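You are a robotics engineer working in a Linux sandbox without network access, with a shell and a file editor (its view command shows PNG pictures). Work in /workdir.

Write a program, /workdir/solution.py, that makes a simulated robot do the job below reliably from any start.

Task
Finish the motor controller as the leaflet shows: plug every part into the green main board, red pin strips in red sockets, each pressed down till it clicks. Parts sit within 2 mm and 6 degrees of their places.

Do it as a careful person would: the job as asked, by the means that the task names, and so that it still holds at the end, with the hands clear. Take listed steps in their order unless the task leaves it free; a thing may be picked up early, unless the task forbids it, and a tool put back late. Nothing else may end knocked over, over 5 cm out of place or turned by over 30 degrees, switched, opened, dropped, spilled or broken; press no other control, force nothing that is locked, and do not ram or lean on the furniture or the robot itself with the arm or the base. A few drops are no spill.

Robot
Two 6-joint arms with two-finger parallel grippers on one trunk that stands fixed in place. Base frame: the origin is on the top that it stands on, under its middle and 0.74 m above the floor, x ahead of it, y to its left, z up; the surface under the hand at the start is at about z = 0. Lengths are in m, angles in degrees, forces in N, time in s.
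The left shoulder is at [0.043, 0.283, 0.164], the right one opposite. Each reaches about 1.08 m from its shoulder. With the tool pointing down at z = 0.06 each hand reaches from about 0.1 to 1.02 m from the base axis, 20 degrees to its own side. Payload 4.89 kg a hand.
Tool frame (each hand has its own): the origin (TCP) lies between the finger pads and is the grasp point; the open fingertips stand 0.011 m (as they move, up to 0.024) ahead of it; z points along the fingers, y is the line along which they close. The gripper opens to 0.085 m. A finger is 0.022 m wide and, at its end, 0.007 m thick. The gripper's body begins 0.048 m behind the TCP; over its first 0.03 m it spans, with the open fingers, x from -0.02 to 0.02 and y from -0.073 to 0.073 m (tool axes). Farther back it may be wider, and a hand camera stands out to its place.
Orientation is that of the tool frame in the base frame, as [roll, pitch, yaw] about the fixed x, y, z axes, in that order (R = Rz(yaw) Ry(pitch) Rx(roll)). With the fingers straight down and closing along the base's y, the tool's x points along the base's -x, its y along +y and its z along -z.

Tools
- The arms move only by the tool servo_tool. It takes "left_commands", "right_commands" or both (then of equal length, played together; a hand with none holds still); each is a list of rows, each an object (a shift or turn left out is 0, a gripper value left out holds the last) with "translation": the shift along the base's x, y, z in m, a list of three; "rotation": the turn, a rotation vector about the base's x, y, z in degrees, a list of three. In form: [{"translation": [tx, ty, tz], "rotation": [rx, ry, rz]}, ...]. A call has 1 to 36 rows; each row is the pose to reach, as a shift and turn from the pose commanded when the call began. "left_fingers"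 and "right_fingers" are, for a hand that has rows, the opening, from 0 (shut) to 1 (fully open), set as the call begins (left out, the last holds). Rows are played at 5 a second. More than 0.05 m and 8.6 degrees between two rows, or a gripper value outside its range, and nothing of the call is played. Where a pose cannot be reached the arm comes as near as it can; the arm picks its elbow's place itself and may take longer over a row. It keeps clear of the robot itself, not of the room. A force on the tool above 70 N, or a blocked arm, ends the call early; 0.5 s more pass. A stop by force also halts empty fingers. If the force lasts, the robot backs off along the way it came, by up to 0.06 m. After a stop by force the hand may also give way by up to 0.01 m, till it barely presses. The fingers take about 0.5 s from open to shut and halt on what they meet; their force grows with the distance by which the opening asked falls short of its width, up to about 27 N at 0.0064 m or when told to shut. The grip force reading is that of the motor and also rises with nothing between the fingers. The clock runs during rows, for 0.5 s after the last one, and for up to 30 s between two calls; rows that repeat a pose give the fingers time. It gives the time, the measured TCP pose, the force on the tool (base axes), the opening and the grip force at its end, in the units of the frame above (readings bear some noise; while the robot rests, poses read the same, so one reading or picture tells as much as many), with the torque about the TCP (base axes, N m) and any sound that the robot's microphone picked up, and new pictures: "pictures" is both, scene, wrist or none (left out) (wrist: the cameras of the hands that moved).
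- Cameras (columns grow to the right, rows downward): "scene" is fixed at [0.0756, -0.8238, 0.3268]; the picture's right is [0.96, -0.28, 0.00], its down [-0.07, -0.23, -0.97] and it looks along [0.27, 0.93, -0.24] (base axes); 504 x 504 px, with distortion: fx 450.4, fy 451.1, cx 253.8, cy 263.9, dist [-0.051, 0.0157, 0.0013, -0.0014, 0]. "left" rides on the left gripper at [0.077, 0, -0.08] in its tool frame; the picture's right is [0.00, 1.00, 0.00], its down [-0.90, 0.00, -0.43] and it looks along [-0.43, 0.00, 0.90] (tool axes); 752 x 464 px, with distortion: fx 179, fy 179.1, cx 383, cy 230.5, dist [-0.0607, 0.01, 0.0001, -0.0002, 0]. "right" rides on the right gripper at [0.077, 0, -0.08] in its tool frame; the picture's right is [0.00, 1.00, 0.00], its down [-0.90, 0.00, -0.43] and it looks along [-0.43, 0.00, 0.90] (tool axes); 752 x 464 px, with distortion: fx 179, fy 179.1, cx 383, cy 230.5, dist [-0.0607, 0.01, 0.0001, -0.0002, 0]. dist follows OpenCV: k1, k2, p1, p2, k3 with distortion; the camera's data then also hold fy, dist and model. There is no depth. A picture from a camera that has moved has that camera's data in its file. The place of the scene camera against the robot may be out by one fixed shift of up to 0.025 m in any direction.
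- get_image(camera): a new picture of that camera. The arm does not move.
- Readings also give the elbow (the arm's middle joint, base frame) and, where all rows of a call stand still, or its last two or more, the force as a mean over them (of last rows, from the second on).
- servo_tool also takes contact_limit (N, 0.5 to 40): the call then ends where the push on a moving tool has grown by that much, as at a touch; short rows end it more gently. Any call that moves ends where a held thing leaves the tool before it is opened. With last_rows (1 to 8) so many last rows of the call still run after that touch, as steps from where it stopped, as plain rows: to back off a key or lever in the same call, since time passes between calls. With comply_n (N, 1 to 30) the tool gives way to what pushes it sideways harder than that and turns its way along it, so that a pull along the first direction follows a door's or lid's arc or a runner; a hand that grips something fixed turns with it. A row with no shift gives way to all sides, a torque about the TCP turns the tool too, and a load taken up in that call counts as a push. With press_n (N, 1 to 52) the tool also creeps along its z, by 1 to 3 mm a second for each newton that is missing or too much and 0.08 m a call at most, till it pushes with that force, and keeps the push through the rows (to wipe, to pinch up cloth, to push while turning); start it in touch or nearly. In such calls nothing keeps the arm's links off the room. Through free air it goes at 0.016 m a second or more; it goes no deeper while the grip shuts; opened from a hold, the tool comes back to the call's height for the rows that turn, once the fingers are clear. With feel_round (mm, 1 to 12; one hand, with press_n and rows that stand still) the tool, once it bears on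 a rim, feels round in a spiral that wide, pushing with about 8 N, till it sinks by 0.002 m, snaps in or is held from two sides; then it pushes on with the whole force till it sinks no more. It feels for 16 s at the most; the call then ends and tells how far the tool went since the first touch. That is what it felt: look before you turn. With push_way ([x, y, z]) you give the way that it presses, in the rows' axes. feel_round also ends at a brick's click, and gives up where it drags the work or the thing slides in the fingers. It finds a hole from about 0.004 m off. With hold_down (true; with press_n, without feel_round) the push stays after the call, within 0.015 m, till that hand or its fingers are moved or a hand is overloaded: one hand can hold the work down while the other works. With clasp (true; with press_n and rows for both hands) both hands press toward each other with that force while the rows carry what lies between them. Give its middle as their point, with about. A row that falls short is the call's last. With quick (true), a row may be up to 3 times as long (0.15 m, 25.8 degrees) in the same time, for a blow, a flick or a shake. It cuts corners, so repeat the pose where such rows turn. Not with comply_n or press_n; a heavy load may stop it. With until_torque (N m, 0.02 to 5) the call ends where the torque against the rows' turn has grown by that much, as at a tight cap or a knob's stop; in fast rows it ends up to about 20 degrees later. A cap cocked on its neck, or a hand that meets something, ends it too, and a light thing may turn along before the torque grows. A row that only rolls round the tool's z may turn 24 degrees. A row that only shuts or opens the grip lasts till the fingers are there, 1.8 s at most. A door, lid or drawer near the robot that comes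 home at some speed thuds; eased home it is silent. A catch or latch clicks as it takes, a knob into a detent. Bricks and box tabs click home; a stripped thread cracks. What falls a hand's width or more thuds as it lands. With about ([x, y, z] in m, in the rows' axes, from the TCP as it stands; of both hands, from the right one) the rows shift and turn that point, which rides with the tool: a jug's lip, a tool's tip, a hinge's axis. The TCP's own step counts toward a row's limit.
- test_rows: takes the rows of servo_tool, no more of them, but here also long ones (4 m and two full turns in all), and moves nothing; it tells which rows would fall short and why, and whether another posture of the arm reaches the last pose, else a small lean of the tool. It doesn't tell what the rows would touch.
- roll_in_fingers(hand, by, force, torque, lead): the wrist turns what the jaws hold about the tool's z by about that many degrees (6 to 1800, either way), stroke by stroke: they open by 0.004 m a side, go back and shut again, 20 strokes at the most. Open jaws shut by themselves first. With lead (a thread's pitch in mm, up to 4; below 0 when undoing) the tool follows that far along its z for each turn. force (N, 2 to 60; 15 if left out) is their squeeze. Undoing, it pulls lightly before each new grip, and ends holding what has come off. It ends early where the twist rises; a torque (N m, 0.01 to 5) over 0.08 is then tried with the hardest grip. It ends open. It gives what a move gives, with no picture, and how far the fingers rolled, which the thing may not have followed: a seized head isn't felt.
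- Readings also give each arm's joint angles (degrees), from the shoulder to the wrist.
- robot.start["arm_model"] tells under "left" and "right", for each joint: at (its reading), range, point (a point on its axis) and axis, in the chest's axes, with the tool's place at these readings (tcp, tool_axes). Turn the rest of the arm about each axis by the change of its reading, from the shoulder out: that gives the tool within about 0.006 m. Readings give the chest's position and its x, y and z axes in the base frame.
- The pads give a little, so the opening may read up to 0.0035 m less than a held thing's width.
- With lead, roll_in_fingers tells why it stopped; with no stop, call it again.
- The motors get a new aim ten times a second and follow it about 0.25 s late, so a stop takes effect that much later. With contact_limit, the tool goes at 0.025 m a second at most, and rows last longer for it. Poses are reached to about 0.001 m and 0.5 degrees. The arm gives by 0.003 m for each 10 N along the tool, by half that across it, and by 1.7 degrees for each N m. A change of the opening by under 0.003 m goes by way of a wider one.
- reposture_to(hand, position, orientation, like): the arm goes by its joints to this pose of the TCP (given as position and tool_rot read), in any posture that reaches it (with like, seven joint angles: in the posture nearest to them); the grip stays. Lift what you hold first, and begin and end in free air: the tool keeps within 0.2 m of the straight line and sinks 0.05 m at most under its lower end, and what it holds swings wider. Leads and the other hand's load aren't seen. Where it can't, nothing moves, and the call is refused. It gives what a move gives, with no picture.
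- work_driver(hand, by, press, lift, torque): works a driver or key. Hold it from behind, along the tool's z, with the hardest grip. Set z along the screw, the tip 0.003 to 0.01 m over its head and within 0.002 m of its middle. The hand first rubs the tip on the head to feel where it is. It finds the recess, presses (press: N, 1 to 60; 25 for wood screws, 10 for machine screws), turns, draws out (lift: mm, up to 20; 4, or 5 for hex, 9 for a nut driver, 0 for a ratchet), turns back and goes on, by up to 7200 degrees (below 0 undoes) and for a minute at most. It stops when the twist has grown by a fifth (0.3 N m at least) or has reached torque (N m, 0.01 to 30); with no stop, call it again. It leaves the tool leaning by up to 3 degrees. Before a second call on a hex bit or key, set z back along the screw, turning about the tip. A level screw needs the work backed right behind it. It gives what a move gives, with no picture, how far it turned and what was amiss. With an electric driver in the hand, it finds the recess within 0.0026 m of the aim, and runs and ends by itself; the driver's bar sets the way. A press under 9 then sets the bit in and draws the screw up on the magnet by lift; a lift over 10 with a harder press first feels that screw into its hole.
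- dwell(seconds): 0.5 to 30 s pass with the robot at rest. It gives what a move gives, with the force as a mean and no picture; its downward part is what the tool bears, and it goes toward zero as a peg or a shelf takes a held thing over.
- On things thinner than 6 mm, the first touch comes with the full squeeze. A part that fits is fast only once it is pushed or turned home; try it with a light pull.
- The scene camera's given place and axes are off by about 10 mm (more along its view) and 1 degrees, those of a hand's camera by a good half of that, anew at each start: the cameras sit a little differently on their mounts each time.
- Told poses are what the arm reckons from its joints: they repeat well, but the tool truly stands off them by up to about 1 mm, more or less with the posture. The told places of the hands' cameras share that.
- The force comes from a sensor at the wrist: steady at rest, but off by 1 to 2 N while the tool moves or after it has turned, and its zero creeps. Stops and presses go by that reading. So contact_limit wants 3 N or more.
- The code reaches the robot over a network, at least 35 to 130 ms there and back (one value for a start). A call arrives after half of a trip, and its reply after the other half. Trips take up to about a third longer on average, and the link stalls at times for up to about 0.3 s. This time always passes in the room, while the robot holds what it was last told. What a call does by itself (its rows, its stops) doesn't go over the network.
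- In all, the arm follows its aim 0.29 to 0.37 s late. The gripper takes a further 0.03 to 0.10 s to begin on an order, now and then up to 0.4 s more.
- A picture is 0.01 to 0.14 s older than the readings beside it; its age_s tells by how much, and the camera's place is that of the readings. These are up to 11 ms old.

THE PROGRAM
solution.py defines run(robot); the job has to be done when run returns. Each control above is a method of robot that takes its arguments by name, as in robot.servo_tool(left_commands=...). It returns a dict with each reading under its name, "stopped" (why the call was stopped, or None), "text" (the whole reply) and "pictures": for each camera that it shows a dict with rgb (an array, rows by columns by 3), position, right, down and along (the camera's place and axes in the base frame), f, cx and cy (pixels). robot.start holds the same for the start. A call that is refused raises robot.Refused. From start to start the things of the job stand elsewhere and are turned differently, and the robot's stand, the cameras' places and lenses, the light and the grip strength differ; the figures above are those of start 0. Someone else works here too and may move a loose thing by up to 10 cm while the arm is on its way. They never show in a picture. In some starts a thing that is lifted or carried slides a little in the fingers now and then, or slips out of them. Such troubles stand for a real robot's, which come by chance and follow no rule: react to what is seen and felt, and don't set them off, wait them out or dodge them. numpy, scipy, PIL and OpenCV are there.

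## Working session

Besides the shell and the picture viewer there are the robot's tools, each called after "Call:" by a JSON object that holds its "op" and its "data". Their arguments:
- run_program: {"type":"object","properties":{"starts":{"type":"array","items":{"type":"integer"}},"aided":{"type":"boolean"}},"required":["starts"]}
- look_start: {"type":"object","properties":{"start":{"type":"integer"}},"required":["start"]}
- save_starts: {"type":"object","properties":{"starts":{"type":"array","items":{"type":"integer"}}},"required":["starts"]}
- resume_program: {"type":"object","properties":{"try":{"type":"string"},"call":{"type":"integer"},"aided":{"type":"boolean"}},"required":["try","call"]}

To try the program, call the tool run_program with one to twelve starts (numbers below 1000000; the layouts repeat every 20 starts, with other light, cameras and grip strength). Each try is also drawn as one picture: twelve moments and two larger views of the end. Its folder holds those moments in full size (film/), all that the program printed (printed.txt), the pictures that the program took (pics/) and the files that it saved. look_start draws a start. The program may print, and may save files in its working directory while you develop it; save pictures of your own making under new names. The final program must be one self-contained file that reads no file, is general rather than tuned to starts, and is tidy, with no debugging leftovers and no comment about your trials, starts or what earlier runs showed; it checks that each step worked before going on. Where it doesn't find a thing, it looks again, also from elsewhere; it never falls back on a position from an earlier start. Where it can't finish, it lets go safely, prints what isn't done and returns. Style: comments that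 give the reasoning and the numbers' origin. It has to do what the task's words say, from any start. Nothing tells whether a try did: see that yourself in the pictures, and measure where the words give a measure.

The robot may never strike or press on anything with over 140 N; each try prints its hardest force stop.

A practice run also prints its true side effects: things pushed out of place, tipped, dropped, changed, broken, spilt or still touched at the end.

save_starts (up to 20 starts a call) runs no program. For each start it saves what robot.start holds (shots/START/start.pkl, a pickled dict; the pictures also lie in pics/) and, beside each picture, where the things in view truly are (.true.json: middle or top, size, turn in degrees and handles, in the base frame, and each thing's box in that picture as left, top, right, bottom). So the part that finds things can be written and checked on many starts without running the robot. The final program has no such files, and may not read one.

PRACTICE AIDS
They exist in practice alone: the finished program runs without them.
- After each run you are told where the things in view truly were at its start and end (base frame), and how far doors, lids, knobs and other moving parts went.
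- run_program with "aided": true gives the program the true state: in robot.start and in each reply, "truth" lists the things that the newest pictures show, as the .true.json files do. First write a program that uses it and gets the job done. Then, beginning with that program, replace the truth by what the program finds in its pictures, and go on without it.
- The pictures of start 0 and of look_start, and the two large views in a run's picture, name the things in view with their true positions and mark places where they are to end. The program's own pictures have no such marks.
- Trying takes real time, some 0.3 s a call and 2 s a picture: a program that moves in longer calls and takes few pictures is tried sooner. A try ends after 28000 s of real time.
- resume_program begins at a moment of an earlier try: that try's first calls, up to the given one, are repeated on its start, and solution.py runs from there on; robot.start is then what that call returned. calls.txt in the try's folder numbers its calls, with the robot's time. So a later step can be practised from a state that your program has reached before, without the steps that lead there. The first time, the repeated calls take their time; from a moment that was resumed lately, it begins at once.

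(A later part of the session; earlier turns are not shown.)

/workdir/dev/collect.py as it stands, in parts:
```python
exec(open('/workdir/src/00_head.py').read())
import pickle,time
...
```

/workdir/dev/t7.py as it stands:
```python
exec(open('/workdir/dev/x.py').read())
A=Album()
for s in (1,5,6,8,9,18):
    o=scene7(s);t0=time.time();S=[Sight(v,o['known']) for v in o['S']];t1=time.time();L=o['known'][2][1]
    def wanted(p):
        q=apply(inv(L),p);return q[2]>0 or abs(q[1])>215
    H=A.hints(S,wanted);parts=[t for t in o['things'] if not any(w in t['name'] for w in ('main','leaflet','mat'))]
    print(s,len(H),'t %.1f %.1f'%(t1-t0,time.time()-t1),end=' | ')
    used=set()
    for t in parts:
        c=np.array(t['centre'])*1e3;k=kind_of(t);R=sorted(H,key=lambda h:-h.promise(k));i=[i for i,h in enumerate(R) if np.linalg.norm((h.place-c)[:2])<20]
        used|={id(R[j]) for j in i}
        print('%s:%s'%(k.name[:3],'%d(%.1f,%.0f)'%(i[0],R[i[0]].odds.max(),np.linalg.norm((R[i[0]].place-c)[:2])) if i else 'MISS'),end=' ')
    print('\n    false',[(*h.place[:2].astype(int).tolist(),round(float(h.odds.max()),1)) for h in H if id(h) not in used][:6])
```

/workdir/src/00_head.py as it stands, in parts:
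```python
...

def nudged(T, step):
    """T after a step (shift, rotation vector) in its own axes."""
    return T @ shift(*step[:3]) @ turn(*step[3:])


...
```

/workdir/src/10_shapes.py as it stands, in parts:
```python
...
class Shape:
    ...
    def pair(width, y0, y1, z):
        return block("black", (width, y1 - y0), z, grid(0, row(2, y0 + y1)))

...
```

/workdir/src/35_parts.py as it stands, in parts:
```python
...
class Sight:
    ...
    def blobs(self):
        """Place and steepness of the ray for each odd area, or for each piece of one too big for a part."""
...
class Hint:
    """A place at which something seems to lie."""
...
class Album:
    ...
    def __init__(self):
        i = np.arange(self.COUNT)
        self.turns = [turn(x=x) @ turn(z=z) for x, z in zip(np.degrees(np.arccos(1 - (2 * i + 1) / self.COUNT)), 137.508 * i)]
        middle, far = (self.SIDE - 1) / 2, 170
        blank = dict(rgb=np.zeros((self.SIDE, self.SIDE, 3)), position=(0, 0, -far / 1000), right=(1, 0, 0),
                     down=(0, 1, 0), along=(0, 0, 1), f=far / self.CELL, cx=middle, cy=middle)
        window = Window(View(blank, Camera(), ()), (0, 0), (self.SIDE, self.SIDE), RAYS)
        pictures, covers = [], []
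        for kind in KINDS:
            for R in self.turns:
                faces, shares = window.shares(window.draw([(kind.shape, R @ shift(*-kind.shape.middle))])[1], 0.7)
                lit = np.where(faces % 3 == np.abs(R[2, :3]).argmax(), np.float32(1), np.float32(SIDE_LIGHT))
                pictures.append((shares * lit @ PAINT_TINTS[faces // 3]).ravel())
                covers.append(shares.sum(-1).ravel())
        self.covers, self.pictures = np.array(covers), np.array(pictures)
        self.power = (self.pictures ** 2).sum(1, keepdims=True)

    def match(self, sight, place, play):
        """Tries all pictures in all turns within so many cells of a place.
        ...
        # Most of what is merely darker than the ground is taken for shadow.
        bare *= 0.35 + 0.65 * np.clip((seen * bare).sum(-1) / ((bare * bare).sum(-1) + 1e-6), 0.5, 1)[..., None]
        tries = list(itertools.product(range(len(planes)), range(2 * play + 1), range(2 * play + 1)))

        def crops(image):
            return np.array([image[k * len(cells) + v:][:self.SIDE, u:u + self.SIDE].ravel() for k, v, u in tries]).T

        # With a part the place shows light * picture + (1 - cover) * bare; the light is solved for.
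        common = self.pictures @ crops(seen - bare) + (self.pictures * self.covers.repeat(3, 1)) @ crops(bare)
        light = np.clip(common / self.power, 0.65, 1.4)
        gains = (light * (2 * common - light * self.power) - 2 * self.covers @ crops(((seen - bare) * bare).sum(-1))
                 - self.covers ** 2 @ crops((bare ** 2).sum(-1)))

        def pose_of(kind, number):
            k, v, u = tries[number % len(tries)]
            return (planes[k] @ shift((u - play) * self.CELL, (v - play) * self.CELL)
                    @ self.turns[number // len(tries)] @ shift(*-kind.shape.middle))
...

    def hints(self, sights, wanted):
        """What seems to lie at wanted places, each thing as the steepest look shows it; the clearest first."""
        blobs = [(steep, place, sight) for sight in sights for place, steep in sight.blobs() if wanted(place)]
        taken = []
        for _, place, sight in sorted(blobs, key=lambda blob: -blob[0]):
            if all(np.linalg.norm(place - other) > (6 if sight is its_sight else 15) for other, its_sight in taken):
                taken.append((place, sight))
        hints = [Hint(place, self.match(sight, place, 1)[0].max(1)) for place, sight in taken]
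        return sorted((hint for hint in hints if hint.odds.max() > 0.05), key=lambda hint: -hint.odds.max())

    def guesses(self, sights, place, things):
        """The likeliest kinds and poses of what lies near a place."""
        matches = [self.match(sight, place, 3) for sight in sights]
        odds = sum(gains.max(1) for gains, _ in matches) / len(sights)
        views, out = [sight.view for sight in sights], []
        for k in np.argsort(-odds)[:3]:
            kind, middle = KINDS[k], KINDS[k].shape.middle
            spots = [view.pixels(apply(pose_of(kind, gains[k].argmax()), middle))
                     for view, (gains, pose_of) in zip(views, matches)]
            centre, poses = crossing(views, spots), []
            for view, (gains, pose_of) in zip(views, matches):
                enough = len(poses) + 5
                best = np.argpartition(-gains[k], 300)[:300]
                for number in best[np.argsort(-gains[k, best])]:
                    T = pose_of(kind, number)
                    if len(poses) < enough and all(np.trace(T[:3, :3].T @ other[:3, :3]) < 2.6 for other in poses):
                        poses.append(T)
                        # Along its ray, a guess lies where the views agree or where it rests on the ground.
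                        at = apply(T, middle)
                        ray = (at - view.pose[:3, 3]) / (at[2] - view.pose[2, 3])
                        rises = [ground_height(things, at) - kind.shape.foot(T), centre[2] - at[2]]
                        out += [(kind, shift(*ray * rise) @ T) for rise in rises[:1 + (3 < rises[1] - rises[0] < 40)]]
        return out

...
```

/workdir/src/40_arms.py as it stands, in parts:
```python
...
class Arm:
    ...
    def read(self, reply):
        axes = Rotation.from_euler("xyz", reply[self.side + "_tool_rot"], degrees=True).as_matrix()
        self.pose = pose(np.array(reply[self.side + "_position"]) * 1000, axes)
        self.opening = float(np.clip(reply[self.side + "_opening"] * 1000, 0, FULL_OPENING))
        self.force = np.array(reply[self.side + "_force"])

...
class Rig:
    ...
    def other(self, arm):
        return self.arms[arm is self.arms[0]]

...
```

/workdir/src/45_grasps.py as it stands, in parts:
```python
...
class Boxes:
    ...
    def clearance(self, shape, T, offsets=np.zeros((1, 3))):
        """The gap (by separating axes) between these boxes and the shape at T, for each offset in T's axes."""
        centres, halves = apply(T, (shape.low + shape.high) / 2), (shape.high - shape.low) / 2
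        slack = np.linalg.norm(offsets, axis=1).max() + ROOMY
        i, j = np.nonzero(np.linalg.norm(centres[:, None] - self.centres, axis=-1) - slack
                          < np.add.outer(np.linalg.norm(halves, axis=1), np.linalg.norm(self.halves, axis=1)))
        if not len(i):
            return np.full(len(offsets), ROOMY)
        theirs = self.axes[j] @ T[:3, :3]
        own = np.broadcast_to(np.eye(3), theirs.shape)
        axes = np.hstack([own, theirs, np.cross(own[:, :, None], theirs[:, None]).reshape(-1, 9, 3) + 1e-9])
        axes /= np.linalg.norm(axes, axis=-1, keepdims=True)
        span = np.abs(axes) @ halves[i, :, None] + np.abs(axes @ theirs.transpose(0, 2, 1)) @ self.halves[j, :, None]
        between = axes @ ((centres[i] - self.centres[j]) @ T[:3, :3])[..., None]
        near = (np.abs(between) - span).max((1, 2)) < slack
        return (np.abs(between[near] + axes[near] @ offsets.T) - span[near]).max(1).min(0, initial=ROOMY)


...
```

View /tmp/a.png

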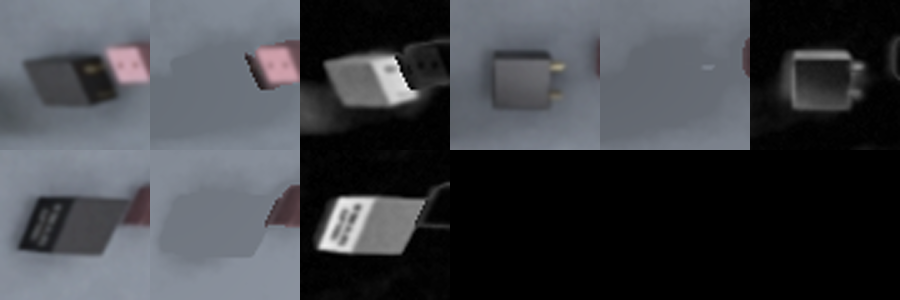

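```bash
cd /workdir && python3 - <<'EOF'
p='src/35_parts.py';s=open(p).read()
old=s[s.index('    def hints(self'):s.index('    def guesses')]
new='''    def hints(self, sights, wanted):
        """What seems to lie at wanted places, each thing as the clearest look shows it; the clearest first."""
        found = [(Hint(place, self.match(sight, place, 1)[0].max(1)), steep)
                 for sight in sights for place, steep in sight.blobs() if wanted(place)]
        hints = []
        for hint, steep in sorted(found, key=lambda pair: -pair[0].odds.max() * pair[1] ** 2):
            if hint.odds.max() > 0.03 and all(span(hint.place, other.place) > 12 for other in hints):
                hints.append(hint)
        return hints

'''
s=s.replace(old,new)
s=s.replace("        self.power = (self.pictures ** 2).sum(1, keepdims=True)\n","        self.covered = self.pictures * self.covers.repeat(3, 1)\n        self.power = (self.pictures ** 2).sum(1, keepdims=True)\n")
s=s.replace("(self.pictures * self.covers.repeat(3, 1)) @ crops(bare)","self.covered @ crops(bare)")
open(p,'w').write(s)
p='src/00_head.py';s=open(p).read()
s=s.replace('''def nudged(T, step):''','''def span(a, b):
    """The distance between two places, seen from above."""
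    return np.hypot(a[0] - b[0], a[1] - b[1])


def nudged(T, step):''')
open(p,'w').write(s)
p='src/45_grasps.py';s=open(p).read()
s=s.replace("span = np.abs(axes)","extent = np.abs(axes)").replace("- span)","- extent)").replace("span[near]","extent[near]")
open(p,'w').write(s)
EOF
python3 dev/t7.py | grep -v false
```

```text
1 21 t 1.4 1.6 | ste:1(0.8,3) ste:3(0.8,2) ste:2(0.8,1) ste:0(0.9,2) pro:0(4.0,4) rad:0(0.6,5) rel:0(0.6,4) red:0(8.6,4) yel:0(9.3,5) ter:0(5.4,3) buz:0(1.0,3) 
5 24 t 1.4 1.9 | ste:0(1.0,3) ste:3(0.7,3) ste:1(1.0,3) ste:2(0.8,4) pro:0(3.4,3) rad:6(2.6,6) rel:0(1.0,3) red:0(8.3,3) yel:0(0.7,4) ter:0(6.2,4) buz:1(1.0,3) 
6 23 t 1.3 2.0 | ste:0(1.1,4) ste:2(0.7,2) ste:1(0.7,1) ste:3(0.6,5) pro:0(1.2,3) rad:1(0.7,4) rel:0(0.8,8) red:0(2.1,2) yel:0(4.6,2) ter:0(4.3,4) buz:0(0.5,6) 
8 19 t 1.3 1.5 | ste:2(0.8,2) ste:1(1.2,1) ste:3(0.6,1) ste:0(1.2,3) pro:0(3.1,6) rad:0(0.7,3) rel:0(0.6,2) red:0(7.6,6) yel:0(4.4,2) ter:0(4.8,2) buz:1(0.7,4) 
9 22 t 1.3 1.4 | ste:3(0.8,2) ste:5(0.7,2) ste:1(1.5,10) ste:0(2.0,5) pro:0(1.3,1) rad:1(1.8,11) rel:0(0.5,2) red:0(7.3,5) yel:2(3.3,1) ter:0(4.7,3) buz:1(1.2,3) 
18 20 t 1.2 1.6 | ste:2(0.8,1) ste:1(1.1,3) ste:0(1.6,7) ste:3(0.7,2) pro:0(1.9,4) rad:1(0.5,4) rel:0(1.0,5) red:0(9.0,3) yel:0(6.8,3) ter:0(4.3,2) buz:0(1.0,1) 
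```

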